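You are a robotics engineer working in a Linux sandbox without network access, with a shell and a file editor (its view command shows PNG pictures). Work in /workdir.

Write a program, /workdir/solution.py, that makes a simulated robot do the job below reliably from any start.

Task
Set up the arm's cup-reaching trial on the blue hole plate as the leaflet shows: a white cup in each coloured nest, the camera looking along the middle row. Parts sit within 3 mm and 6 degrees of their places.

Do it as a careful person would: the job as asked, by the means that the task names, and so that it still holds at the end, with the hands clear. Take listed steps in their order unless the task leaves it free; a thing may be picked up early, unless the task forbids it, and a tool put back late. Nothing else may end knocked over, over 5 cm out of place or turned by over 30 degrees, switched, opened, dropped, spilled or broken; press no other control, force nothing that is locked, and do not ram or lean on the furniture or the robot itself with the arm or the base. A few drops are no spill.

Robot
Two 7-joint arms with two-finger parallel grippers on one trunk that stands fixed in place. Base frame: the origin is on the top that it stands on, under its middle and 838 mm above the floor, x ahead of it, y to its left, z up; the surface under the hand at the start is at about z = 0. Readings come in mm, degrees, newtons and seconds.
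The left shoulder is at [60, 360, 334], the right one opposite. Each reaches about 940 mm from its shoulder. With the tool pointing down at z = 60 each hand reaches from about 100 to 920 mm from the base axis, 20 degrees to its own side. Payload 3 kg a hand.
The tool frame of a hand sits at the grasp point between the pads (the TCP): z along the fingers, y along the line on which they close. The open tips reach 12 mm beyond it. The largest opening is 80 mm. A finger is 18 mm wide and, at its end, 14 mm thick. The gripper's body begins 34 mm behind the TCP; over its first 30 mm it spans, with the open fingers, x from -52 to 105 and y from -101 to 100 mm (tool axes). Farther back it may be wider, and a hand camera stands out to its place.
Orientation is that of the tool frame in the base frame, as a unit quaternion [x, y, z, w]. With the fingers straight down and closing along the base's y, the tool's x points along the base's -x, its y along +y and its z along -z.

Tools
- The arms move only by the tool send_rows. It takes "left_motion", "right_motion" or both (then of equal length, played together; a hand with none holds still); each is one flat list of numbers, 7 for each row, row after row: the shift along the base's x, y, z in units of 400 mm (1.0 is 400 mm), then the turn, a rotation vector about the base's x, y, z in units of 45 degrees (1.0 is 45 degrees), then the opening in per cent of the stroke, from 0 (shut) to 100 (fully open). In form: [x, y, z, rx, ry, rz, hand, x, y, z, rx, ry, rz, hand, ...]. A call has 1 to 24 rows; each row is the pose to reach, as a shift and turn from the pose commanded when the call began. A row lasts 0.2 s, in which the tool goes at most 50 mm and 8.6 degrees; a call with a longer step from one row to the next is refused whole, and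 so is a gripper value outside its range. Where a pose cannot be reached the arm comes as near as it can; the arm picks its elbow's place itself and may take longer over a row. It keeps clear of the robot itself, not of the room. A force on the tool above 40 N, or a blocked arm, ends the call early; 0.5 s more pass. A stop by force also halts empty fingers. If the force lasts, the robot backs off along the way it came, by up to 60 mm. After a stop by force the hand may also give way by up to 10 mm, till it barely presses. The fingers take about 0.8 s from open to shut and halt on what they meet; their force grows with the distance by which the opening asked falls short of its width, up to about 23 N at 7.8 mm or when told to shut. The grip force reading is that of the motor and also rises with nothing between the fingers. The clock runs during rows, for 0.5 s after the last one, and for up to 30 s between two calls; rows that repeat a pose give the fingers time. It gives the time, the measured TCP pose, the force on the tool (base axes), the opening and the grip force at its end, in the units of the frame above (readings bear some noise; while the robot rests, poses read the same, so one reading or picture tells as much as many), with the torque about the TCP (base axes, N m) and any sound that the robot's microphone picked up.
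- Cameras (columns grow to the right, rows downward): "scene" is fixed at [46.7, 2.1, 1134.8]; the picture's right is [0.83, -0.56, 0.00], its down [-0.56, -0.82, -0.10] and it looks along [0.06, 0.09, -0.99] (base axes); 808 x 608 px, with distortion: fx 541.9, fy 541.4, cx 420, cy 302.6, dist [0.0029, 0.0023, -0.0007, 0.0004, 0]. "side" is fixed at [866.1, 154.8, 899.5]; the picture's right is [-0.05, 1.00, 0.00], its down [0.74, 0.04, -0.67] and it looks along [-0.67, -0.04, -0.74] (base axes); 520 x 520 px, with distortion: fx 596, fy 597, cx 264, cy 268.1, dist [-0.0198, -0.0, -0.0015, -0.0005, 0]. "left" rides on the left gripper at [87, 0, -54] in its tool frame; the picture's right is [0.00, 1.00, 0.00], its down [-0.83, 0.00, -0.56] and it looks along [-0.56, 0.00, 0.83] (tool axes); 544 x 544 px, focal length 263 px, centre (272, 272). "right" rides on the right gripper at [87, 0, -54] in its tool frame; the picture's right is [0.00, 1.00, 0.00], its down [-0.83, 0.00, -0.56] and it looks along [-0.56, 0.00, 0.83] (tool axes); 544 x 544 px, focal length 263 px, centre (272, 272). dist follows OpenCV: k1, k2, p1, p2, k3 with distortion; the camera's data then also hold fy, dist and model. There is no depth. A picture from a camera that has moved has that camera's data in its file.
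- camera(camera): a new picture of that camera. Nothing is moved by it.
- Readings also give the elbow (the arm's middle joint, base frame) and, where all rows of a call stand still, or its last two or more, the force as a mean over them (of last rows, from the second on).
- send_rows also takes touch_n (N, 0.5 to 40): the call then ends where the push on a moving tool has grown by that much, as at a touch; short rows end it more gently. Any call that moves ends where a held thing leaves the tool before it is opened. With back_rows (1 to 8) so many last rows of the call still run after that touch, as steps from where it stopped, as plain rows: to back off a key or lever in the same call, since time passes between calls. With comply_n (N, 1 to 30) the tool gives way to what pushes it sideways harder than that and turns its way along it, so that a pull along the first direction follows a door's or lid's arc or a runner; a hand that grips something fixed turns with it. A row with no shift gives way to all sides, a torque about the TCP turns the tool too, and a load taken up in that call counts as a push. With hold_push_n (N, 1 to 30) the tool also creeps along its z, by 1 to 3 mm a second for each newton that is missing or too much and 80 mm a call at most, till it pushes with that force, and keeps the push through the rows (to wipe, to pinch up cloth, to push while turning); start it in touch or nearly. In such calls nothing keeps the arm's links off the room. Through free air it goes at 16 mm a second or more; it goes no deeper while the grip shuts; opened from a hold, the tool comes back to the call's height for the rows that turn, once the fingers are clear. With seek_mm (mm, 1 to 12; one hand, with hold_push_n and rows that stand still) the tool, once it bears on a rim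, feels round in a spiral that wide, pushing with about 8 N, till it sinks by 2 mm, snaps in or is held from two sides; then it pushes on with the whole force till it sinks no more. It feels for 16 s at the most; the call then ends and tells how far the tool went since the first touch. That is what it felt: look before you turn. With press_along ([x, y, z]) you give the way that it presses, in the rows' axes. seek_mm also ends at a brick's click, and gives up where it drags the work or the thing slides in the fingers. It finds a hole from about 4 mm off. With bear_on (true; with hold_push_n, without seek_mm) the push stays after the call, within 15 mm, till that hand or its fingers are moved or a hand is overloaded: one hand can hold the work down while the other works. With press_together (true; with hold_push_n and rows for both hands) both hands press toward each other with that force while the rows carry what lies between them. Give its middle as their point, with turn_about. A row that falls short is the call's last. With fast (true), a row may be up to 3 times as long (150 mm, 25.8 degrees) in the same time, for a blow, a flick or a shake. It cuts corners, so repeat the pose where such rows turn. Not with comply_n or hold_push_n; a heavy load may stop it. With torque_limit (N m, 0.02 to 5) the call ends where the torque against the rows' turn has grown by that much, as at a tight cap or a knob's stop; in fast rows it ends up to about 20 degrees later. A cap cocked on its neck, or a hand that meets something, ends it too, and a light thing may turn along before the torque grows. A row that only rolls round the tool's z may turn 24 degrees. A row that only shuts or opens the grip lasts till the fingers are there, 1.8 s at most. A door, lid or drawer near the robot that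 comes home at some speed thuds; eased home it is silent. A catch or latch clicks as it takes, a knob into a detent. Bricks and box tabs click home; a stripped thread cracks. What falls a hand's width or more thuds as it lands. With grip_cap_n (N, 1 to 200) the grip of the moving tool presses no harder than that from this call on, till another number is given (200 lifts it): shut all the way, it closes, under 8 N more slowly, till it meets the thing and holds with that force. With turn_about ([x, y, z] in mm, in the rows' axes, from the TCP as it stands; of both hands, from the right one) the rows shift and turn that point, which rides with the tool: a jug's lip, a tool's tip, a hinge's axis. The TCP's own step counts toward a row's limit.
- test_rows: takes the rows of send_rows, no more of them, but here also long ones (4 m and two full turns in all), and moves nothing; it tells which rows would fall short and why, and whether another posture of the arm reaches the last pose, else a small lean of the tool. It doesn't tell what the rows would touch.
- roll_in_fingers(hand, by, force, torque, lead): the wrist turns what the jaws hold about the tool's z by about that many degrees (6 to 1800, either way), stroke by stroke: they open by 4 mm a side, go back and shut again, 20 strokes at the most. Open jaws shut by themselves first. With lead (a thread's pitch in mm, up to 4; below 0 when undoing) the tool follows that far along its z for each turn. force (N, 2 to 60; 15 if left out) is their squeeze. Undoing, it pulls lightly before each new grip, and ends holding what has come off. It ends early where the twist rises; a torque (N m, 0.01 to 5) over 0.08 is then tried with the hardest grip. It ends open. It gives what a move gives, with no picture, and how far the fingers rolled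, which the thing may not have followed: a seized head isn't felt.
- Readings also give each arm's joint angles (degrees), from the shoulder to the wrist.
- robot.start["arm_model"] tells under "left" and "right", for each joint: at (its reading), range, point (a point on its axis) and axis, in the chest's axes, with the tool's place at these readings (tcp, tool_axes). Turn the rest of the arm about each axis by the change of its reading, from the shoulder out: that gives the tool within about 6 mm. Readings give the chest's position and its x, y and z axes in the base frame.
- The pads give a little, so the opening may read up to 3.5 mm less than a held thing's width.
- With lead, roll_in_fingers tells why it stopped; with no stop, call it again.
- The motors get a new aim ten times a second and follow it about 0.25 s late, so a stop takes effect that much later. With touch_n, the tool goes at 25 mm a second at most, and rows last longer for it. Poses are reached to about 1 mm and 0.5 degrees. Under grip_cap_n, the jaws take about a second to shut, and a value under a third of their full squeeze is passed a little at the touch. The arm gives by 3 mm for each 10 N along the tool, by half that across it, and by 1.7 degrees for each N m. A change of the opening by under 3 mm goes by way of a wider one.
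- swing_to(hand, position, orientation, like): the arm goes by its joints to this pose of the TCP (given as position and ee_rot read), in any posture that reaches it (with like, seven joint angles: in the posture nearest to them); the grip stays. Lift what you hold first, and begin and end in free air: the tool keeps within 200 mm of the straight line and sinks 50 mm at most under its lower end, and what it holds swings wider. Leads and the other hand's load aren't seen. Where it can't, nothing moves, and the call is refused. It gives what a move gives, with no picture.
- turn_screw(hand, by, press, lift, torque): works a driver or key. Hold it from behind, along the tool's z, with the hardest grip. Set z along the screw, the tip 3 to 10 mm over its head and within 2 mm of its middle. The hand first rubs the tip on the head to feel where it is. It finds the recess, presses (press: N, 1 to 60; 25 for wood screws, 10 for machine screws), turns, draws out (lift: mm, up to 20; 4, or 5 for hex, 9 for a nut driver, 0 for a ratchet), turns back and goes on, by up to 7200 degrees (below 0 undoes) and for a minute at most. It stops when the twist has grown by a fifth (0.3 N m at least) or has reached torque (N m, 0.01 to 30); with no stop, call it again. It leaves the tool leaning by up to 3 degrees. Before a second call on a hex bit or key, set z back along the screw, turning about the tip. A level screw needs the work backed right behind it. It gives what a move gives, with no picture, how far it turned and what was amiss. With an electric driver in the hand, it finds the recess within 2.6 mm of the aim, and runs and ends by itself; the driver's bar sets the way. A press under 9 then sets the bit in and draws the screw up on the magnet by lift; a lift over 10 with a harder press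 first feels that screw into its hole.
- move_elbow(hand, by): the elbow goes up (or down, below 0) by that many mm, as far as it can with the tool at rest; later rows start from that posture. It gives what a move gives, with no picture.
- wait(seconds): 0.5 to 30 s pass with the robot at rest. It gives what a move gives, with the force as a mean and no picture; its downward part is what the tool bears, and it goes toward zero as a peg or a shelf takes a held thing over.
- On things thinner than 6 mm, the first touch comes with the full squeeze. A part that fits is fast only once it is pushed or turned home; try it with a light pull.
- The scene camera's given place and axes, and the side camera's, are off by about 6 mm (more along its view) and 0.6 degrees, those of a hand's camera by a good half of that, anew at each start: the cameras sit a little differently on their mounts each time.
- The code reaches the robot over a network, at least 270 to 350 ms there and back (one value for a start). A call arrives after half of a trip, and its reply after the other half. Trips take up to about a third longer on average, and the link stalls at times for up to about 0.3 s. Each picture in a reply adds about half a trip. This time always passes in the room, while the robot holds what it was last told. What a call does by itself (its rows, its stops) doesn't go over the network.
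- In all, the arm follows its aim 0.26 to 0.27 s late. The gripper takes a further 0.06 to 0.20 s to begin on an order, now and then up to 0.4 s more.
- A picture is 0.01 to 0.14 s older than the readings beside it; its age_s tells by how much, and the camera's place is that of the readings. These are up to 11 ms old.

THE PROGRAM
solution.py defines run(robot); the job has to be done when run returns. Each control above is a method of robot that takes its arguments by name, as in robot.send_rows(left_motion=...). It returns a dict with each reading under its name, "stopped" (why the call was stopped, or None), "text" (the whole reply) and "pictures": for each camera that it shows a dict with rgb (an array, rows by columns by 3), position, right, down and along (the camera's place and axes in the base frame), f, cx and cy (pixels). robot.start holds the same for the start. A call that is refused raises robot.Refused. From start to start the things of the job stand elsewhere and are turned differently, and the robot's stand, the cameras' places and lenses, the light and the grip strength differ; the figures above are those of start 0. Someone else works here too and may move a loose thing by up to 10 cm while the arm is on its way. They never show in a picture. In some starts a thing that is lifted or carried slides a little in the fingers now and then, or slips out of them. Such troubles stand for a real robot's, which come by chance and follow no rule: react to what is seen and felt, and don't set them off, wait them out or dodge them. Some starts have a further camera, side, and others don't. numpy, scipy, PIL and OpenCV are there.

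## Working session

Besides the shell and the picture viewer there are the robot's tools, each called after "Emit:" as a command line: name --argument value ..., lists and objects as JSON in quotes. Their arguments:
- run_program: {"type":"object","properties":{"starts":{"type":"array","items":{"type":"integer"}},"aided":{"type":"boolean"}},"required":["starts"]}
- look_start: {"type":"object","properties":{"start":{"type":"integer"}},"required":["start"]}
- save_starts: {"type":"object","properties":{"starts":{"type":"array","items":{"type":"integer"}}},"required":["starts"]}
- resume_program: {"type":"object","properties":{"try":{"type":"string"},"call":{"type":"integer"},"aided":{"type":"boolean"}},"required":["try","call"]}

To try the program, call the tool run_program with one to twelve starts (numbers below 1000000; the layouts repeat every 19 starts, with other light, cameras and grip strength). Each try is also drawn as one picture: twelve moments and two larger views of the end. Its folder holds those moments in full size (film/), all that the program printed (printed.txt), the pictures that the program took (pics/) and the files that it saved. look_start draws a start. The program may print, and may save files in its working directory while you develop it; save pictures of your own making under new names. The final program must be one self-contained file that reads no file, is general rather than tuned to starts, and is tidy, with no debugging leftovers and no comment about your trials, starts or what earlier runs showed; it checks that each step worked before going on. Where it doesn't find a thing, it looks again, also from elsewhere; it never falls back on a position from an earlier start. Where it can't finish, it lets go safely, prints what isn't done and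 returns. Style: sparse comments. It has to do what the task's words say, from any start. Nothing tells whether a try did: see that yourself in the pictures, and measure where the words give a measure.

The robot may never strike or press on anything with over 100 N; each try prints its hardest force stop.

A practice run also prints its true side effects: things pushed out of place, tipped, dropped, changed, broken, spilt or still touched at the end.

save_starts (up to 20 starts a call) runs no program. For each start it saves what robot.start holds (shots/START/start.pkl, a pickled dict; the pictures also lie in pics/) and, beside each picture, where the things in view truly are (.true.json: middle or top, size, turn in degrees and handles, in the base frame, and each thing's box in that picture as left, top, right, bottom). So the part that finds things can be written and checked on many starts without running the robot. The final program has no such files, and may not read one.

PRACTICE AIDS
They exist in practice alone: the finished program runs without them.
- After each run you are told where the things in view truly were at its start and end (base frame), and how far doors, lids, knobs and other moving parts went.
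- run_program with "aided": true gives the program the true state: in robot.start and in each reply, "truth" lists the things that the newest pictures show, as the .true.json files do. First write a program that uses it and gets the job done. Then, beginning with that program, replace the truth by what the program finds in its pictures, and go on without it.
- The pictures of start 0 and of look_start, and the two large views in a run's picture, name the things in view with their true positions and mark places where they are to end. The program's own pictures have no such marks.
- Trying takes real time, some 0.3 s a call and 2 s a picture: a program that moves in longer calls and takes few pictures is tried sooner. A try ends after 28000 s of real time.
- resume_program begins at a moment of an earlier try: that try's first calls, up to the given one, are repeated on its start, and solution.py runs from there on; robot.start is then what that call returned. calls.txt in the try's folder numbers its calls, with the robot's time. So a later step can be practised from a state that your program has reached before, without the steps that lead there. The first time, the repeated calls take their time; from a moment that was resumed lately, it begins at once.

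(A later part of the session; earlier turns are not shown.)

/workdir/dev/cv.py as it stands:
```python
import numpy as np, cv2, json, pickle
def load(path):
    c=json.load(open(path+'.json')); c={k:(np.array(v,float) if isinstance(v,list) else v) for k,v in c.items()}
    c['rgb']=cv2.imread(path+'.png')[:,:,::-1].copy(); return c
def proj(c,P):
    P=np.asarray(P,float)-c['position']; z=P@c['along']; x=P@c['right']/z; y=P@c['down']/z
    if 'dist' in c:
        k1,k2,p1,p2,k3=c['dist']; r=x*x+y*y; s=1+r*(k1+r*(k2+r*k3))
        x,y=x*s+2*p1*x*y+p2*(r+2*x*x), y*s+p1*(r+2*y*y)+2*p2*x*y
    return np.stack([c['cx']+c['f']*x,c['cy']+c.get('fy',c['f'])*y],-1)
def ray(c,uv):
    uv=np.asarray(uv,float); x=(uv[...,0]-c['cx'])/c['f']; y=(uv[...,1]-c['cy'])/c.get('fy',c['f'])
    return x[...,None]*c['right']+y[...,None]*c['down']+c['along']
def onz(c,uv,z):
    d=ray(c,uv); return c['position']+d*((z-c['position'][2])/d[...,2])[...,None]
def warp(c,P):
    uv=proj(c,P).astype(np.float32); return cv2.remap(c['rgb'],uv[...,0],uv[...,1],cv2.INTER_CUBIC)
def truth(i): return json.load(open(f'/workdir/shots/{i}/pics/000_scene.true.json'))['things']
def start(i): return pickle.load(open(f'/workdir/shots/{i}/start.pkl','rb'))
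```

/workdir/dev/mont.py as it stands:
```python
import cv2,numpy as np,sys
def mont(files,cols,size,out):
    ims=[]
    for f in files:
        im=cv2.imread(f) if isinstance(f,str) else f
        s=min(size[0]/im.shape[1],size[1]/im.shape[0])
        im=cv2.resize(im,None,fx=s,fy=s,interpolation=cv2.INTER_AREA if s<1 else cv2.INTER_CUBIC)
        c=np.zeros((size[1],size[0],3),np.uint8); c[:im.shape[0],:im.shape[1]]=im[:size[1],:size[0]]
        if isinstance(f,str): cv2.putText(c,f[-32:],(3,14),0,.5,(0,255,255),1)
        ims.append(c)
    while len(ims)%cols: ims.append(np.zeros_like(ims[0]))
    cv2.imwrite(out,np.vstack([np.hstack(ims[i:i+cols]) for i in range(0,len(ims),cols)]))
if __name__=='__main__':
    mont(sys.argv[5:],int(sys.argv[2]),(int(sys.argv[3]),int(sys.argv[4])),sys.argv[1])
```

```bash
cd /workdir; cat src/70_job.py
```

```text
# ---------------------------------------------------------------- the job

SURVEY = {'right': [(355, -135, 180), (370, -270, 100), (265, -135, 60), (220, 45, 0)],
          'left': [(355, 90, 180), (400, 270, -150), (355, 440, -120), (265, 270, -90), (260, 150, -10)]}
MOST_MOVES = 60


class Stuck(Exception):
    """The job cannot be finished."""


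def first(options):
    return next(filter(None, options), None)


class Job:
    def __init__(self, robot):
        self.robot, self.world = robot, World()
        self.arms = {hand: Arm(robot, hand) for hand in SIDE}
        self.arm, self.rng = self.arms['right'], np.random.default_rng(0)
        self.grip = self.plan = self.source = self.targets = None
        self.failures, self.moved, self.cleared, self.camera_views = [], [], [], []
        self.unsure = True

    # ---- getting about

    def obstacles(self, arm):
        other = self.arms[OTHER[arm.hand]]
        return self.world.solids() + arm_solids(other.hand, other.q, ARMS_APART)

    def rise(self, arm, height):
        """Lifts the tool straight up toward this height, as far as the arm goes freely."""
        path = raised(arm.tool, np.arange(15., height - arm.tool[2, 3] + 15, 15))
        if len(path):
            free = arm_room(arm.hand, follow(arm.hand, arm.q[None], path)[0], walls(self.world.plate) if self.world.plate is not None else []) > -12
            if free[0]:
                arm.slide(path[free.cumprod().sum() - 1], 25)

    def park(self, arm):
        if np.abs(arm.q - PARKED).max() > .1:
            arm.travel(PARKED, self.obstacles(arm))

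    def use(self, hand):
        self.park(self.arms[OTHER[hand]])
        self.arm = self.arms[hand]
        return self.arm

    # ---- looking

    def picture(self, arm):
        other, world = self.arms[OTHER[arm.hand]], self.world
        reply = self.robot.camera(camera=arm.hand)
        view = View(reply['pictures'][arm.hand], arm.hand, arm.width, world.mounts[arm.hand],
                    arm_solids(arm.hand, arm.q)[:12] + arm_solids(other.hand, other.q))
        if world.plate is not None:
            world.calibrate([view])
        self.camera_views = self.camera_views[-11:] + [view]
        DEV_LOG(self, arm, view, reply)  #DEV
        return view

    def sweep(self, round_number):
        """Takes pictures from all over the table; each later round takes them from other places."""
        views = []
        for hand in sorted(SIDE, key=lambda hand: hand != self.arm.hand):
            arm = self.use(hand)
            for x, y, yaw in SURVEY[hand]:
                solids = self.obstacles(arm)
                for doubt in (round_number > 0, 1, 1, 1):
                    shift = doubt * self.rng.uniform(-1, 1, 3) * (60, 60, 50)
                    low = 50 * doubt * (self.world.leaflet is not None)
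                    T = pose((x + shift[0], y + shift[1], 302 - low), pointing_down(rad(yaw + shift[2]), rad(-17)))
                    q = arm.best_posture(T, solids) if ball_room(solids, T, hand_balls(80)) > 15 else None
                    if q is not None:
                        break
                try:
                    if q is not None:
                        arm.travel(q, solids)
                        if arm.opening < 70:
                            arm.set_fingers(80)
                        views.append(self.picture(arm))
                except Trouble as trouble:
                    print(trouble)
        return views

    def survey(self):
        """Finds the plate, the leaflet's stand and every part."""
        world, world.views = self.world, []
        for round_number in range(4):
            world.views = world.views[-9:] + self.sweep(round_number)
            world.find_furniture()
            if world.plate is not None and world.leaflet is not None:
                world.search(DOUBTFUL - .02 * round_number)
                if not world.missing():
                    self.unsure = False
                    return
        raise Stuck('I cannot find ' + ('the plate' if world.plate is None else ', '.join(world.missing()) or 'the leaflet'))

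    def check(self, name):
        """Takes a close picture, to see that the parts in it are still there, and tells exactly where this one is."""
        view, world = self.picture(self.arm), self.world
        tracks = {other: world.track(other, view, other == name) for other in {name, *world.tops()}}
        for other, (T, score) in tracks.items():  #DEV
            if score is not None: print('   track', other, round(score, 2), gap(world.parts[other], T)[0].round(1), '<--' * (other == name))  #DEV
        gone = [other for other, (_, score) in tracks.items() if score is not None and score < GONE / (1 if other == name else 1.8)]
        if gone:
            self.camera_views = [view]
            for other in gone:
                world.lose(other)
            raise Trouble(f'not where expected: {", ".join(gone)}')
        return tracks[name][0]

    def check_lens(self):
        """Looks at the trial camera from in front of its lens, and notes where it points."""
        world, T = self.world, self.world.parts['camera']
        front = np.arctan2(T[1, 1], T[0, 1])
        yaws, pitches, backs = np.array(list(itertools.product(rad(np.arange(-60, 61, 15)), rad([0, 15, 30]), (60, 90)))).T
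        tools = pose(spot(T, (0, 0, 55)), pointing_down(front + yaws, pitches)) @ pose(np.outer(-backs, UP))
        for hand in (self.arm.hand, OTHER[self.arm.hand]):
            costs = hand_costs(tools, self.arms[hand].opening, world.solids()) + yaws ** 2 - 2 * pitches
            _, k, _ = best_station(hand, tools, costs, world.solids(), self.arms[hand].q, backed)
            if k is not None:
                arm = self.use(hand)
                arm.travel(arm.best_posture(tools[k], self.obstacles(arm)), self.obstacles(arm))
                seen = fit_lens(self.check('camera'), self.camera_views[-1:], world.hiding('camera'))[0]
                world.parts['camera'] = pose(T[:3, 3], seen[:3, :3])
                print('   lens check', np.degrees(gap(self.world.plate, self.world.parts['camera'])[1]))  #DEV
                return

    # ---- taking and setting down

    def holding(self):
        return self.world.held is not None and abs(self.arm.width - self.plan.width + 1) < 5

    def keep_hold(self):
        if not self.holding():
            raise Trouble(f'the {self.world.held} slipped out')

    def take(self, name, plan, targets):
        print('MOVE', name, plan.hand, round(plan.cost, 1), 'to', targets[0, :3, 3].round(), len(targets), 'hold', plan.hold[:3, 3].round(), np.degrees(np.arccos(np.clip(-plan.hold[2, 2], -1, 1))).round(), 'open', plan.opening)  #DEV
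        world, arm, self.plan, self.targets = self.world, self.use(plan.hand), plan, targets
        self.failures.append((plan.hand, world.parts[name] @ plan.hold))
        arm.travel(plan.entry, self.obstacles(arm))
        arm.set_fingers(plan.opening)
        expected = world.parts[name]
        T = self.check(name)
        T = world.parts[name] = fit_lens(T, self.camera_views, world.hiding(name), 25)[0] if name == 'camera' else T
        tool = aligned(expected, T[:3, 2], np.zeros(3))
        tool = pose(T[:3, 3], tool[:3, :3]) @ plan.hold
        if ball_room(lens_solids(name, T), tool, hand_balls(plan.width)) < 1:
            raise Trouble('the lens is in the way of the fingers')
        self.unsure = True
        arm.slide(tool, touch_n=4)
        if np.linalg.norm(gap(arm.tool, tool)[0]) > 5:
            arm.slide(backed(tool, STANDOFF))
            raise Trouble(f'the hand met something on its way to the {name}')
        arm.settle(tool, 1.8)
        arm.set_fingers(0, grip_cap_n=14 if SHAPES[name] is CUP else 200)
        world.held, self.source = name, (tool, world.parts.pop(name))
        self.grip = squared(np.linalg.inv(arm.tool) @ T, name == 'camera')
        if not self.holding():
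            arm.set_fingers(plan.opening)
            arm.slide(backed(tool, STANDOFF))
            raise Trouble(f'the fingers did not close on the {name} as they should')
        balls = part_balls(name)
        arm.load = np.c_[carry(self.grip, balls[:, :3]), balls[:, 3] + 1]
        if not arm.slide(raised(tool, LIFT), 10) or not self.holding():
            raise Trouble(f'the {name} did not come up')
        self.failures.pop()
        self.moved.append(name)
        if name == world.trapped:
            world.trapped, self.cleared = None, []

    def push(self, name, hand, entry, start, stroke):
        print('PUSH', name, hand, start[:3, 3].round(), stroke.round(), np.degrees(np.pi - tilt(start)).round())  #DEV
        world, arm = self.world, self.use(hand)
        self.cleared.append(name)
        arm.set_fingers(0)
        arm.travel(entry, self.obstacles(arm))
        T = self.check(name)
        start = pose(spot(T - world.parts[name], SHAPES[name].middle)) @ start
        self.unsure = True
        if arm.slide(start, touch_n=3):
            arm.slide(pose(stroke) @ start, touch_n=6)
            world.parts[name] = pose(gap(start, arm.tool)[0] * (.9, .9, 0)) @ T
        arm.slide(raised(pose(-4 * unit(stroke)) @ arm.tool, LIFT), 12)

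    def hover(self, targets):
        """Carries the held part over the best of the targets, and returns that one."""
        arm, world = self.arm, self.world
        tools = targets @ np.linalg.inv(self.grip)
        costs = hand_costs(tools, self.plan.opening - 2, world.solids(), steepest=rad(90), margin=.6)
        if world.held == 'camera':
            costs += np.arccos(np.clip(targets[:, :3, 1] @ world.plate[:3, 1], -1, 1))
        costs += [sum(2 * np.exp(-3 * np.sum(gap(tool, other)[1] ** 2)) for _, other in self.failures) for tool in tools]
        _, k, q = best_station(arm.hand, tools, costs, world.solids(), arm.q, raised)
        if k is None:
            return None
        self.failures.append((arm.hand, tools[k]))
        arm.travel(q, self.obstacles(arm))
        self.failures.pop()
        self.keep_hold()
        grip = self.grip  #DEV
        self.grip = fit_in_hand(world.held, arm.tool, self.grip, self.picture(arm), world.hiding())
        print('   in hand', *[round(f[1], 2) for f in DEV_FITS], gap(grip, self.grip)[0].round(1), np.degrees(gap(grip, self.grip)[1]).round(1))  #DEV
        return targets[k] if tilt(targets[k]) < .1 else self.laid_down(tools[k], targets[k])

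    def laid_down(self, tool, target):
        """Where the held part comes to lie if the hand keeps its planned turn, however the part has moved in it."""
        T, points = tool @ self.grip, part_balls(self.world.held)[:, :3]
        return raised(T, max(carry(target, points)[:, 2].min() - carry(T, points)[:, 2].min(), 1 - self.hand_room(T)))

    def hand_room(self, target):
        return ball_room(self.world.solids(), target @ np.linalg.inv(self.grip), hand_balls(self.plan.opening - 2))

    def lower(self, target, socket):
        """Sets the held part down at the target, and tells how far short of it the part stays."""
        arm = self.arm
        tool = target @ np.linalg.inv(self.grip)
        over = raised(tool, (socket or 9 * (target[2, 3] > 30)) + 4)
        if arm.slide(over, touch_n=4):
            arm.settle(over, .8)
        self.keep_hold()
        arm.stay(11, hold_push_n=8 if socket else 4, press_along=[0, 0, -1])
        if socket and arm.tool[2, 3] - tool[2, 3] > 3:
            arm.stay(4, hold_push_n=12, seek_mm=4, press_along=[0, 0, -1])
        arm.aim = arm.tool
        self.keep_hold()
        print('   lowered', gap(tool, arm.tool)[0].round(1))  #DEV
        return arm.tool[2, 3] - tool[2, 3]

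    def release(self):
        arm, world = self.arm, self.world
        name, T, wide = world.held, arm.tool @ self.grip, min(self.plan.width + 34, 80)
        room = ball_room(world.solids(), backed(arm.tool, np.arange(0, STANDOFF, 10)), hand_balls(wide)).min()
        arm.set_fingers(wide if room > 7 else self.plan.opening, grip_cap_n=200)
        world.held, arm.load, world.parts[name] = None, NO_LOAD, T
        self.camera_views = [] if name == 'camera' else self.camera_views
        if not arm.slide(backed(arm.tool, STANDOFF), 14):
            raise Trouble(f'the hand met something as it left the {name}')

    def put(self, targets):
        """Puts the held part at one of the targets. False if it is still in the hand."""
        world, name = self.world, self.world.held
        for _ in range(3):
            try:
                target = self.hover(targets)
            except Refusal:
                continue
            if target is None:
                return False
            if self.hand_room(target) < .3:
                continue
            socket = SHAPES[name].peg * (tilt(target) < .1)
            miss = self.lower(target, socket)
            if miss < (9.5 if socket else 6):
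                self.release()
                world.parts[name] = target
                found = self.check(name)
                seated = socket and alike(SHAPES[name], target, found, 7 if abs(miss) < 2.5 else 3.5, rad(5))
                world.parts[name] = target if seated else found
                self.unsure = abs(miss) > 3.5
                return True
            self.failures.append((self.arm.hand, self.arm.tool))
            self.arm.slide(raised(self.arm.tool, 40), 10)
        return False

    def put_anywhere(self):
        world, name = self.world, self.world.held
        tool, T = self.source
        back = self.laid_down(tool, T)
        for targets in [standing_places(name, world), *lying_places(name, world, back, True), T[None], back[None]]:
            if len(targets) and self.put(targets):
                return
        raise Stuck(f'I find no place for the {name}')

    # ---- deciding

    def plan_for(self, name, targets, T=None, without=()):
        T = self.world.parts[name] if T is None else T
        if not len(targets):
            return NO_PLAN
        return plan_move(name, T, targets, self.world.solids(name, *without), {hand: arm.q for hand, arm in self.arms.items()}, self.failures)

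    def way_aside(self, name):
        world, T = self.world, self.world.parts[name]
        choices = [standing_places(name, world)] + lying_places(name, world, T, True)[:8]
        for targets in choices + lying_places(name, world, T, True, 180)[:4 * (tilt(T) > rad(150))]:
            plan = self.plan_for(name, targets)
            if plan.hand:
                return functools.partial(self.take, name, plan, targets)

    def way_home(self, name, step):
        """The next move that brings the part nearer to its place: straight there, or to where it is better to grasp."""
        world, seat = self.world, self.world.seat(step)

        def straight(T):
            best = self.plan_for(name, seat[None], T) if name == 'camera' else NO_PLAN, seat[None]
            on_seat = np.linalg.norm(gap(seat, T)[0]) < 5
            if not best[0].hand or best[0].cost > 5 and not on_seat:
                plan = self.plan_for(name, seat @ SPINS, T)
                if plan.cost + 1.5 < best[0].cost:
                    best = plan, seat @ SPINS
            return best

        T = world.parts[name]
        best = straight(T)
        bar = best[0].cost - 2
        for targets in lying_places(name, world, T, False) if tilt(T) > rad(45) else []:
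            if bar < 7.5:
                break
            onward = straight(targets[0])[0].cost
            plan = self.plan_for(name, targets) if onward < bar else NO_PLAN
            if plan.hand:
                best, bar = (plan, targets), onward - .5
        return best[0].hand and functools.partial(self.take, name, *best)

    def neighbours(self, name, among, points, reach):
        middles = {other: spot(self.world.parts[other], SHAPES[other].middle) for other in among if other != name}
        apart = {other: min(np.hypot(*(middle - point)[:2]) for point in points) for other, middle in middles.items()}
        return sorted((other for other in apart if apart[other] < reach), key=apart.get)

    def in_the_way(self, name, step):
        """A part that rests on this one, blocks the step's place, or would be shut in by the step."""
        world, seat = self.world, self.world.seat(step)
        if name not in world.tops():
            return max(world.stack(name), key=lambda other: world.parts[other][2, 3])
        for other in self.neighbours(name, world.unplaced(), [seat[:3, 3]], 110):
            T, solids = world.parts[other], world.solids(name, other)
            if ball_room(part_solids(other, T), raised(seat, np.arange(0, 100, 8)), part_balls(name)).min() < 2.5:
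                return other
            afterwards = lift_cost(other, T, solids + part_solids(name, seat))
            if afterwards > EASY and afterwards > lift_cost(other, T, solids) + 1:
                return other

    def part_for(self, step):
        world = self.world
        names = [name for name in world.parts if name.startswith(STEPS[step][0]) and name not in world.placed()]
        return min(names, key=lambda name: (name not in world.tops(), np.linalg.norm(gap(world.parts[name], world.seat(step))[0])))

    def way_by_push(self, name):
        world, now = self.world, {hand: arm.q for hand, arm in self.arms.items()}
        push = self.cleared.count(name) < 6 and plan_push(name, world.parts[name], world.solids(name), now)
        return push and functools.partial(self.push, name, *push)

    def dig_out(self, name):
        """For a part that no hand gets at: moves a loose neighbour, pushes the part, or else takes a tower down."""
        world, T, world.trapped = self.world, self.world.parts[name], name
        tops = self.neighbours(name, world.tops(), [spot(T, SHAPES[name].middle)], 170)
        loose = [top for top in tops if top in world.unplaced()]
        in_vain = {top: lift_cost(name, T, world.solids(name, *world.stack(top))) > EASY for top in tops}
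        tops = sorted((top for top in tops if top not in self.cleared), key=lambda top: (in_vain[top], top not in loose))
        easy = [top for top in tops if top in loose and not in_vain[top]]
        for other in easy + [name] + [top for top in tops if top not in easy]:
            move = other != name and self.way_aside(other)
            if move:
                self.cleared.append(other)
            move = move or other in loose + [name] and self.way_by_push(other)
            if move:
                return move

    def make_room(self, name, step):
        """Moves the loose part that is most in the way, or this one itself, into the open; they take turns."""
        world, seat = self.world, self.world.seat(step)
        if self.way_aside(name):
            near = self.neighbours(name, world.unplaced(), [world.parts[name][:3, 3], seat[:3, 3]], 170)
            near.sort(key=lambda other: self.plan_for(name, seat @ SPINS, without=[other]).cost)
            return first(self.way_aside(other) for other in sorted(near[:1] + [name] + near[1:], key=self.moved.count))

    def next_move(self, steps):
        step, name = steps[0], self.part_for(steps[0])
        other = self.world.trapped
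        if other == name or other not in self.world.unplaced():
            other = self.in_the_way(name, step)
            for twin in steps[1:]:
                if other == STEPS[twin][0] and name.endswith('nest') and other.endswith('nest'):
                    step, name = twin, other
                    other = self.in_the_way(name, step)
        move = (other and (self.way_aside(other) or self.dig_out(other))
                or self.way_home(name, step) or self.make_room(name, step) or self.dig_out(name))
        if not move:
            raise Stuck(f'I find no way to grasp the {name}')
        return move

    def deliver(self):
        name = self.world.held
        if not self.put(self.targets):
            self.put_anywhere()
        if name == 'camera' and tilt(self.world.parts[name]) < .1:
            self.check_lens()

    def steps_left(self):
        return [step for step in range(len(STEPS)) if self.world.plate is None or not self.world.occupant(step)]

    def recover(self):
        """After trouble: keeps what is still held, and draws the hand up out of the parts."""
        arm, world = self.arm, self.world
        if world.held and not self.holding():
            world.held, arm.load, self.unsure = None, NO_LOAD, True
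            arm.set_fingers(self.plan.opening, grip_cap_n=200)
        self.unsure |= bool(world.missing())
        self.rise(arm, 200 + 60 * bool(world.held))

    def build(self):
        for arm in self.arms.values():
            self.rise(arm, 330)
            if arm.tool[0, 3] > 520:
                arm.slide(pose((500, arm.tool[1, 3], 350), arm.tool[:3, :3]))
        inspected = False
        for _ in range(MOST_MOVES):
            try:
                if not self.world.held:
                    if self.unsure or not (self.steps_left() or inspected):
                        self.survey()
                        inspected = True
                    if not self.steps_left():
                        return
                    inspected = False
                    self.next_move(self.steps_left())()
                if self.world.held:
                    self.deliver()
            except Trouble as trouble:
                print(trouble)
                self.recover()
        raise Stuck('too many moves went wrong')

    def let_go(self):
        """Sets down whatever is still held, and takes both hands out of the way."""
        for action in (self.put_anywhere, self.set_down_here):
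            with contextlib.suppress(Trouble, Stuck):
                if self.holding():
                    action()
        for arm in sorted(self.arms.values(), key=lambda arm: arm is not self.arm):
            with contextlib.suppress(Trouble):
                self.rise(arm, 220)
                self.park(arm)

    def set_down_here(self):
        self.arm.slide(raised(self.arm.tool, -self.arm.tool[2, 3]), touch_n=3)
        self.release()


def squared(grip, keep_heading):
    """A part's pose in the tool's frame, once the pads have centred it between them."""
    pivot = np.array([0, 0, -grip[:3, 3] @ grip[:3, 2]])
    grip = aligned(grip, grip[:3, 2] * (1, 0, 1), pivot)
    grip[1, 3] = 0
    return grip if keep_heading else grip @ spin(2, -np.arctan2(grip[1, 0], grip[1, 1]))


def run(robot):
    job = Job(robot)
    try:
        job.build()
    except (Stuck, Trouble) as reason:
        print(f'Giving up: {reason}.')
        print('Not done:', ', '.join(STEPS[step][0] for step in job.steps_left()) or 'the last check')
    else:
        print('The trial is set up.')
    finally:
        job.let_go()
        DEV_SAVE(job)  #DEV
```

```bash
cd /workdir; cat src/45_fit.py; cat dev/v17.py dev/v18.py dev/v16.py; ls /tmp/*.pkl
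```

```text
# ---------------------------------------------------------------- fitting shapes to pictures

FREE, FLAT = np.eye(6), np.eye(6)[[0, 1, 5]]


def in_plain_view(view, points, solids):
    eye, centre = view.place[:3, 3], points.mean(0)
    reach, spread = np.linalg.norm(eye - centre), np.linalg.norm(points - centre, axis=1).max()
    steps = np.r_[3:40:4, 40:reach - 40:10]
    line = centre + np.outer(steps, unit(eye - centre))
    near = [solid for solid in solids + view.robot_solids if distance([solid], line, spread + 9).min() < spread + 8]
    return distance(near, points[:, None] + unit(eye - points)[:, None] * steps[:, None], 1.).min(1) > -.5


def glimpses(shape, T, views, solids):
    """For each view, the shape's edge and surface points that nothing hides."""
    out = []
    for view in views:
        eye, middle = view.place[:3, 3], spot(T, shape.middle)
        if np.linalg.norm(eye - middle) > 600 + shape.radius or view.sample(view.open, carry(T, shape.balls[:, :3])).mean() < .15:
            continue
        points, ways, painted, bare = shape.outline(spot(np.linalg.inv(T), eye))
        if len(points) > 5:
            seen = np.split(in_plain_view(view, carry(T, np.vstack([points, painted, bare])), solids),
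                            np.cumsum([len(points), len(painted)]))
            if seen[0].sum() > 5:
                out.append((view, view.weight(middle), points[seen[0]], ways[seen[0]], painted[seen[1]], bare[seen[2]]))
    return out


def edge_support(view, level, points, ways):
    uv = view.project(points)
    du, dv = np.moveaxis(view.project(points + ways) - uv, -1, 0)
    field = view.pixels(view.edges[level], uv)
    support = (field[..., 0] * (dv * dv - du * du) - 2 * field[..., 1] * du * dv) / (du * du + dv * dv + 1e-9)
    return support.sum(-1), field[..., 2].sum(-1)


def paint_support(view, paint, points):
    if not points.size:
        return np.zeros((2, len(points)))
    return view.sample(view.paints[paint], points).sum(-1), view.sample(view.open, points).sum(-1)


def verdict(tally):
    """How well a pose agrees with the pictures: 0.4 and more where the thing is, 0.2 and less elsewhere."""
    edges, edge_count, painted, painted_count, stained, bare_count = tally
    colour = np.minimum(1.3 * (painted + .6) / (painted_count + 1), 1) - stained / (bare_count + 1)
    return edges / (edge_count + 12) * (.2 + .8 * np.clip(colour, 0, 1))


def match(shape, seen, poses, level=0):
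    tally = np.zeros((6, len(poses)))
    for view, weight, points, ways, painted, bare in seen:
        tally += weight * np.array([*edge_support(view, level, carry(poses, points), ways @ np.swapaxes(poses[:, :3, :3], 1, 2)),
                                    *paint_support(view, shape.paint, carry(poses, painted)),
                                    *paint_support(view, shape.paint, carry(poses, bare))])
    return verdict(tally)


def nudged(T, pivot, twists):
    """T shifted (mm) and turned about the pivot (degrees)."""
    return pose(pivot + twists[..., :3], Rot.from_rotvec(twists[..., 3:], degrees=True).as_matrix()) @ pose(-pivot) @ T


def refine(shape, T, views, solids, freedoms, levels=(2, 1, 0), trust=0.):
    """Climbs to the best match near T. Each row of `freedoms` is a twist the size of the doubt along it.

    Straying from T by that much costs `trust`, which pins down what the pictures leave open.
    """
    rng, spread, score, strayed = np.random.default_rng(0), np.eye(len(freedoms)), 0., 0.
    for level in levels:
        seen = glimpses(shape, T, views, solids)
        pivot, mean = spot(T, shape.middle), np.zeros(len(freedoms))
        for _ in range(3 if level else 5):
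            tries = rng.multivariate_normal(mean, spread, 25 * len(freedoms))
            tries[0] = mean
            scores = match(shape, seen, nudged(T, pivot, tries @ freedoms), level) - trust * ((strayed + tries) ** 2).sum(1)
            best = tries[np.argsort(-scores)[:4 * len(freedoms)]]
            spread = .8 * (best - mean).T @ (best - mean) / len(best) + .1 * spread
            mean, score = best.mean(0), scores.max()
        T, strayed = nudged(T, pivot, mean @ freedoms), strayed + mean
        spread += .02 * np.eye(len(freedoms))
    return T, score


def loose(T, shift, lean):
    return np.vstack([shift * FREE[:3], lean * np.c_[np.zeros((2, 3)), T[:3, :2].T]])


def find_leaflet(views, plate):
    places = level_grid(np.arange(60, 400, 8), np.arange(-350, 350, 8), 0).reshape(-1, 3)
    poses = (plate @ pose(places[:, None], turn(2, rad(np.arange(-45, 46, 3))))).reshape(-1, 4, 4)
    blue = np.concatenate([seen_share(views, 'blue', carry(some, LEAFLET.drawings)).mean(1) for some in np.array_split(poses, 8)])
    poses = poses[np.argsort(-blue)[:600]]
    scores = match(LEAFLET, [(view, 1, *LEAFLET.outline(None)) for view in views], poses, 2)
    return max((refine(LEAFLET, T, views, [], FLAT * [[6], [6], [2]], (2, 1)) for T in poses[np.argsort(-scores)[:3]]),
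               key=lambda fit: fit[1])


@functools.cache
def sketches(shape):
    """A few edge and surface points of the shape as seen from every tenth degree off its axis."""
    outlines = [shape.outline(shape.middle + 350 * np.array([np.sin(a), 0, np.cos(a)])) for a in rad(np.arange(.1, 181, 10))]
    few = [[part[np.linspace(0, len(part) - 1, count).astype(int)] if len(part) else np.full((count, 3), 1e4)
            for part, count in zip(outline, (36, 36, 6, 6))] for outline in outlines]
    points, ways, painted, bare = (np.array(part) for part in zip(*few))
    return np.concatenate([ways, points - shape.middle, painted - shape.middle, bare - shape.middle], 1, dtype=np.float32)


def rough_match(shape, poses, views):
    centres, axes, tally = np.float32(spot(poses, shape.middle)), poses[:, :3, 2], np.zeros((6, len(poses)))
    for view in views:
        sight = view.place[:3, 3] - centres
        reach = np.linalg.norm(sight, axis=1)
        within = np.flatnonzero((view.sample(view.open, centres[:, None])[:, 0] > 0) & (reach < 620))
        for k in np.array_split(within, 1 + len(within) // 3000) if len(within) else []:
            rise = (sight[k] * axes[k]).sum(1)
            toward = unit(sight[k] - rise[:, None] * axes[k])
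            table = sketches(shape)[np.degrees(np.arccos(rise / (reach[k] + 1e-3)) / 10).round().astype(int)]
            table = table @ np.float32(np.stack([toward, np.cross(axes[k], toward), axes[k]], 1))
            points, painted, bare = np.split(table[:, 36:] + centres[k, None], (36, 42), 1)
            tally[:, k] += np.minimum(1, (330 / reach[k]) ** 2) * [
                *edge_support(view, 2, points, table[:, :36]), *paint_support(view, shape.paint, painted),
                *paint_support(view, shape.paint, bare)]
    return verdict(tally)


def likely_poses(shape, views, plate, seats, solids):
    """Resting poses all over the table that look most like the shape, best first."""
    floor = carry(plate, level_grid(np.arange(-360, 400, 6), np.arange(-480, 500, 6), 0))
    floor = floor + DECK * UP * (distance(solids, floor + 10 * UP) < 0)[..., None]
    tinges = [cv2.dilate(view.paints[shape.paint], np.ones((9, 9))) for view in views]
    poses = [plate @ pose(ALL_HOLES - shape.peg * UP), np.array(seats)]
    for lean, height in shape.rests:
        anchors = floor + UP * (height + (shape.anchor - shape.middle[2]) * np.cos(rad(lean)))
        share = sum(view.sample(tinge, anchors) for view, tinge in zip(views, tinges)) / (
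            sum(view.sample(view.open, anchors) for view in views) + .5)
        anchors = anchors[(share > .25) & (distance(solids, anchors) > 6)]
        if len(anchors) > 400 and lean % 180:
            anchors = anchors[np.argsort(-rough_match(BLOB, pose(anchors - BLOB.middle), views))[:400]] if shape.paint == 'white' else anchors
        headings = rad(np.arange(0, 360, 15) if lean % 180 else [0])
        poses.append((pose(anchors[:, None], turn(2, headings) @ turn(1, rad(lean))) @ pose(-shape.anchor * UP)).reshape(-1, 4, 4))
    poses = np.concatenate(poses)
    poses = poses[distance(solids, carry(poses, np.outer([PEG + 5, shape.length - 5], UP))).min(1) > 3]
    scores = rough_match(shape, poses, views)
    while len(poses) and scores.max() > 0:
        best = poses[scores.argmax()]
        yield best
        other = (np.linalg.norm(spot(poses, shape.middle) - spot(best, shape.middle), axis=1) > 16) | (poses[:, :3, 2] @ best[:3, 2] < .87)
        poses, scores = poses[other], scores[other]
"""in-hand fits against truth: v17.py out.pkl runs..."""
from data import *
import data
rows=[]
for d in sorted(sum([glob.glob('/workdir/runs/'+p) for p in sys.argv[2:]],[])):
    if not os.path.exists(d+'/log.pkl'): continue
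    R=Run(os.path.basename(d))
    if len(R.fs)!=len(R.L): continue
    for k,l in enumerate(R.L):
        n=l['held']
        if not n or not l['truth'] or (k and R.L[k-1]['held']): continue
        T0=l['tool']@l['grip']; t=true_of(l,n,mid(n,T0))
        if t is None: continue
        W=R.world(k); T=l['tool']@fit_in_hand(n,l['tool'],l['grip'],R.view(k),W.hiding())
        if np.degrees(tilt(T0))>15: continue
        e=lambda T:(l['tool'][:3,:3].T@(spot(T,SHAPES[n].middle)+(T[:3,:3]@[0,-3.3,0] if n=='camera' else 0)-t['centre']),np.degrees(tilt(T))-t['tilt'])
        rows.append((os.path.basename(d),k,n,e(T0),e(T),DEV_FITS[0][1],DEV_FITS[1][1]))
pickle.dump(rows,open(sys.argv[1],'wb'))
import pickle,sys,numpy as np
np.set_printoptions(suppress=True,precision=1)
rows=sum([pickle.load(open(f,'rb')) for f in sys.argv[1:]],[])
for kind in ('post','mast','nest','camera','cup'):
    r=[x for x in rows if kind in x[2]]; E=np.array([[*x[4][0],x[4][1]] for x in r]); E0=np.array([[*x[3][0],x[3][1]] for x in r]); ok=(np.abs(E).max(1)<3.5)&(np.abs(E0).max(1)<3.5)
    print(kind,len(r),'before',np.sqrt((E0[ok]**2).mean(0)).round(2).tolist(),'after',np.sqrt((E[ok]**2).mean(0)).round(2).tolist(),'score',np.percentile([x[5] for x in r],[5,20,50]).round(2).tolist())
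for x in rows:
    if max(np.abs(x[4][0]).max(),abs(x[4][1]))>3.5 or np.abs(x[3][0]).max()>3.5: print(x[0],x[1],x[2],'prior',x[3][0],round(x[3][1]),'fit',x[4][0],round(x[4][1]),round(x[5],2),round(x[6],2))
from data import *
import re
rows=[]
for d in sorted(sum([glob.glob('/workdir/runs/'+p) for p in sys.argv[1:]],[])):
    if not os.path.exists(d+'/log.pkl'): continue
    L=pickle.load(open(d+'/log.pkl','rb')); lines=open(d+'/log.txt').read().split('\n'); name=None
    num=lambda s:np.array([float(x) for x in re.findall(r'-?\d+\.?\d*',s)])
    for i,l in enumerate(lines):
        if l.startswith('MOVE'): name=re.match(r'MOVE (.*) (left|right)',l)[1]; pitch=float(l.split()[-3])
        if 'in hand' in l: inh=num(l)[2:5]
        if 'lowered' in l and name.startswith('cup'):
            low=num(l); nxt=lines[i:i+14]
            pk=[int(x.split()[1]) for x in nxt if x.startswith('   picture')]; tr=[num(x.split(name)[1]) for x in nxt if '<--' in x and name in x]
            if not pk or not tr: continue
            e=L[pk[0]]; T=e['parts'].get(name,np.eye(4))
            if T[2,3]<40: continue
            t=true_of(e,name,spot(T,CUP.middle))
            if t is None: continue
            P=np.round((e['plate'][:2,3]-10)/50)*50+10; true_seat=P+np.round((T[:2,3]-P)/55)*55
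            err=np.array(t['centre'][:2])-true_seat
            rows.append([*err,*(T[:2,3]-true_seat),*low[:2],*tr[0][1:3],pitch,*inh])
            if np.hypot(*err)>1.9: print(d[-12:],pk[0],'err',err,'seat err',(T[:2,3]-true_seat).round(1),'lowered',low,'found',tr[0],'pitch',pitch,'inhand',inh)
r=np.array(rows); rms=lambda x:np.sqrt((x**2).mean()).round(2)
print(len(r),'err',rms(r[:,:2]),'seat',rms(r[:,2:4]),'lowered',rms(r[:,4:6]),'err-seat-low',rms(r[:,:2]-r[:,2:4]-r[:,4:6]),'err-seat-found',rms(r[:,:2]-r[:,2:4]-r[:,6:8]),'err-seat-mean',rms(r[:,:2]-r[:,2:4]-(r[:,6:8]+r[:,4:6])/2))
print(np.bincount(np.int32(np.hypot(r[:,0],r[:,1])**2)))
/tmp/a0.pkl
/tmp/b0.pkl
/tmp/log.pkl
/tmp/route_3782.pkl
/tmp/route_3970.pkl
/tmp/route_4921.pkl
/tmp/route_7256.pkl
/tmp/v11_015_start0.pkl
/tmp/v11_016_start1.pkl
```

```bash
cd /workdir/dev; export OMP_NUM_THREADS=1 OPENBLAS_NUM_THREADS=1; cat ed.py; cat data.py; python3 v18.py /tmp/a0.pkl /tmp/b0.pkl
```

```text
def sub(f,a,b,n=1):
    import glob; f=glob.glob(f'/workdir/src/{f}*.py')[0]
    s=open(f).read(); assert s.count(a)>=1,(f,a); assert n==0 or s.count(a)==1,('many',a); open(f,'w').write(s.replace(a,b))
import sys,glob,pickle,json,time,os; sys.path.insert(0,'/workdir/dev')
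import numpy as np, cv2
from cv import load, truth
from mont import mont
np.set_printoptions(suppress=True,precision=2,linewidth=190)
for f in sorted(glob.glob('/workdir/src/*.py')): exec(compile(open(f).read(),f,'exec'))
def survey_dir(i): return f'/workdir/data/{i}'
def fake_arm(h,q):
    a=Arm.__new__(Arm); a.hand=h; a.q=q; return a
def survey(i):
    d=survey_dir(i); L=pickle.load(open(d+'/log.pkl','rb'))
    fs=sorted(f[:-4] for f in glob.glob(d+'/pics/*.png') if ('left' in f or 'right' in f) and '/000_' not in f)
    V=[]
    for f,l in zip(fs,L):
        p=load(f); o='left' if l[0]=='right' else 'right'
        v=View(p,l[0],l[3],np.eye(4),arm_solids(l[0],l[1])[:12]+arm_solids(o,l[4])); v.rgb=p['rgb']; V.append(v)
    return V
def world(i):
    W=World()
    W.views=survey(i)
    W.find_furniture(); return W
def calibrated(i):
    W=world(i); return W.views,W.plate,W.mounts
class Run:
    def __init__(self,name):
        self.d=glob.glob(f'/workdir/runs/{name}')[0]; self.L=pickle.load(open(self.d+'/log.pkl','rb'))
        self.fs=sorted(f[:-4] for f in glob.glob(self.d+'/pics/*.png') if ('left' in f[-10:] or 'right' in f[-10:]) and '/000_' not in f)
    def view(self,k,mount=None):
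        l=self.L[k]; p=load(self.fs[k]); h=l['hand']
        v=View(p,h,l['width'],l['mount'] if mount is None else mount,arm_solids(h,l['q'])[:12]+arm_solids(OTHER[h],l['other_q'])); v.rgb=p['rgb']; return v
    def world(self,k,views=()):
        l=self.L[k]; W=World(); W.plate,W.leaflet,W.parts,W.held=l['plate'],l['leaflet'],dict(l['parts']),l['held']
        for m in self.L[:k:-1]+self.L[:k+1]:
            if m['plate'] is not None: W.mounts[m['hand']]=m['mount']
        W.views=[self.view(j,W.mounts[self.L[j]['hand']]) for j in views]
        return W
def draw(v,shape,T,size=260,gamma=.8,marks=True):
    uv=v.project(spot(T,shape.middle)[None])[0]; d=np.linalg.norm(v.place[:3,3]-spot(T,shape.middle)); r=max(shape.length/2+12,42)*263/d*1.25; s=size/2/r
    A=np.array([[s,0,size/2-s*uv[0]],[0,s,size/2-s*uv[1]]]); im=cv2.warpAffine(v.rgb[:,:,::-1].copy(),A,(size,size),flags=cv2.INTER_CUBIC); im=np.uint8(255*(im/255.)**gamma)
    p,w,q,_=shape.outline(spot(np.linalg.inv(T),v.place[:3,3]))
    for x in (v.project(carry(T,p))@A[:,:2].T+A[:,2]) if marks else []: cv2.circle(im,tuple(np.int32(x*8)),8,(255,0,255),-1,cv2.LINE_AA,3)
    return im
NAMES={'tall post':'tall post','medium post':'medium post','short post':'short post','camera mast':'mast','green cup nest':'green nest','yellow cup nest':'yellow nest','red cup nest':'red nest','white trial camera':'camera','white trial cup':'cup 1'}
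def true_of(l,name,near):
    c=[t for t in (l['truth'] or []) if SHAPES.get(NAMES.get(t['name'])) is SHAPES[name]]
    return min(c,key=lambda t:np.linalg.norm(np.array(t['centre'])-near)) if c else None
def mid(name,T): return spot(T,SHAPES[name].middle+((0,-3.3,0) if name=='camera' else 0))
post 84 before [0.66, 0.36, 0.4, 0.53] after [0.71, 0.36, 0.43, 0.51] score [0.3, 0.43, 0.53]
mast 25 before [0.62, 0.43, 0.54, 0.38] after [0.94, 0.43, 0.47, 0.44] score [0.29, 0.47, 0.61]
nest 79 before [0.79, 0.35, 0.49, 0.74] after [1.05, 0.35, 0.61, 0.73] score [0.43, 0.49, 0.54]
camera 39 before [0.58, 0.45, 0.67, 0.9] after [0.66, 0.45, 0.66, 0.81] score [0.29, 0.34, 0.39]
cup 74 before [0.61, 0.42, 0.55, 0.23] after [0.81, 0.42, 0.47, 0.48] score [0.3, 0.38, 0.44]
018_start113 22 mast prior [ 1.3 -0.7 -0. ] 0 fit [-6.5 -0.7 -4.7] 0 0.31 0.41
022_start116 77 mast prior [ 0.4 -0.6  1. ] 0 fit [-2.6 -0.6  5.6] 1 0.5 0.59
022_start123 10 tall post prior [-0.3  1.7 -0.5] -1 fit [-7.5  1.7  8.3] 12 0.26 0.35
023_start114 61 cup 3 prior [-0.9  0.2 -4. ] 0 fit [-0.7  0.2  0. ] 1 0.24 0.44
024_start145 71 red nest prior [-0.1  0.4  0.1] 0 fit [-13.6   0.4  -7.9] 33 0.43 0.62
025_start139 51 cup 2 prior [ 0.  -0.2 -5. ] 0 fit [ 1.  -0.2 -1.5] 2 0.21 0.44
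025_start161 16 medium post prior [  6.8   0.1 -28. ] 0 fit [0.4 0.1 0.7] 1 0.06 0.63
025_start163 10 tall post prior [-0.3  1.4 -0.3] 0 fit [-10.3   1.4   9.1] 13 0.29 0.41
025_start165 44 cup 2 prior [ 0.4  0.5 -0.5] 0 fit [ 1.8  0.5 -6.1] 13 0.23 0.32
```

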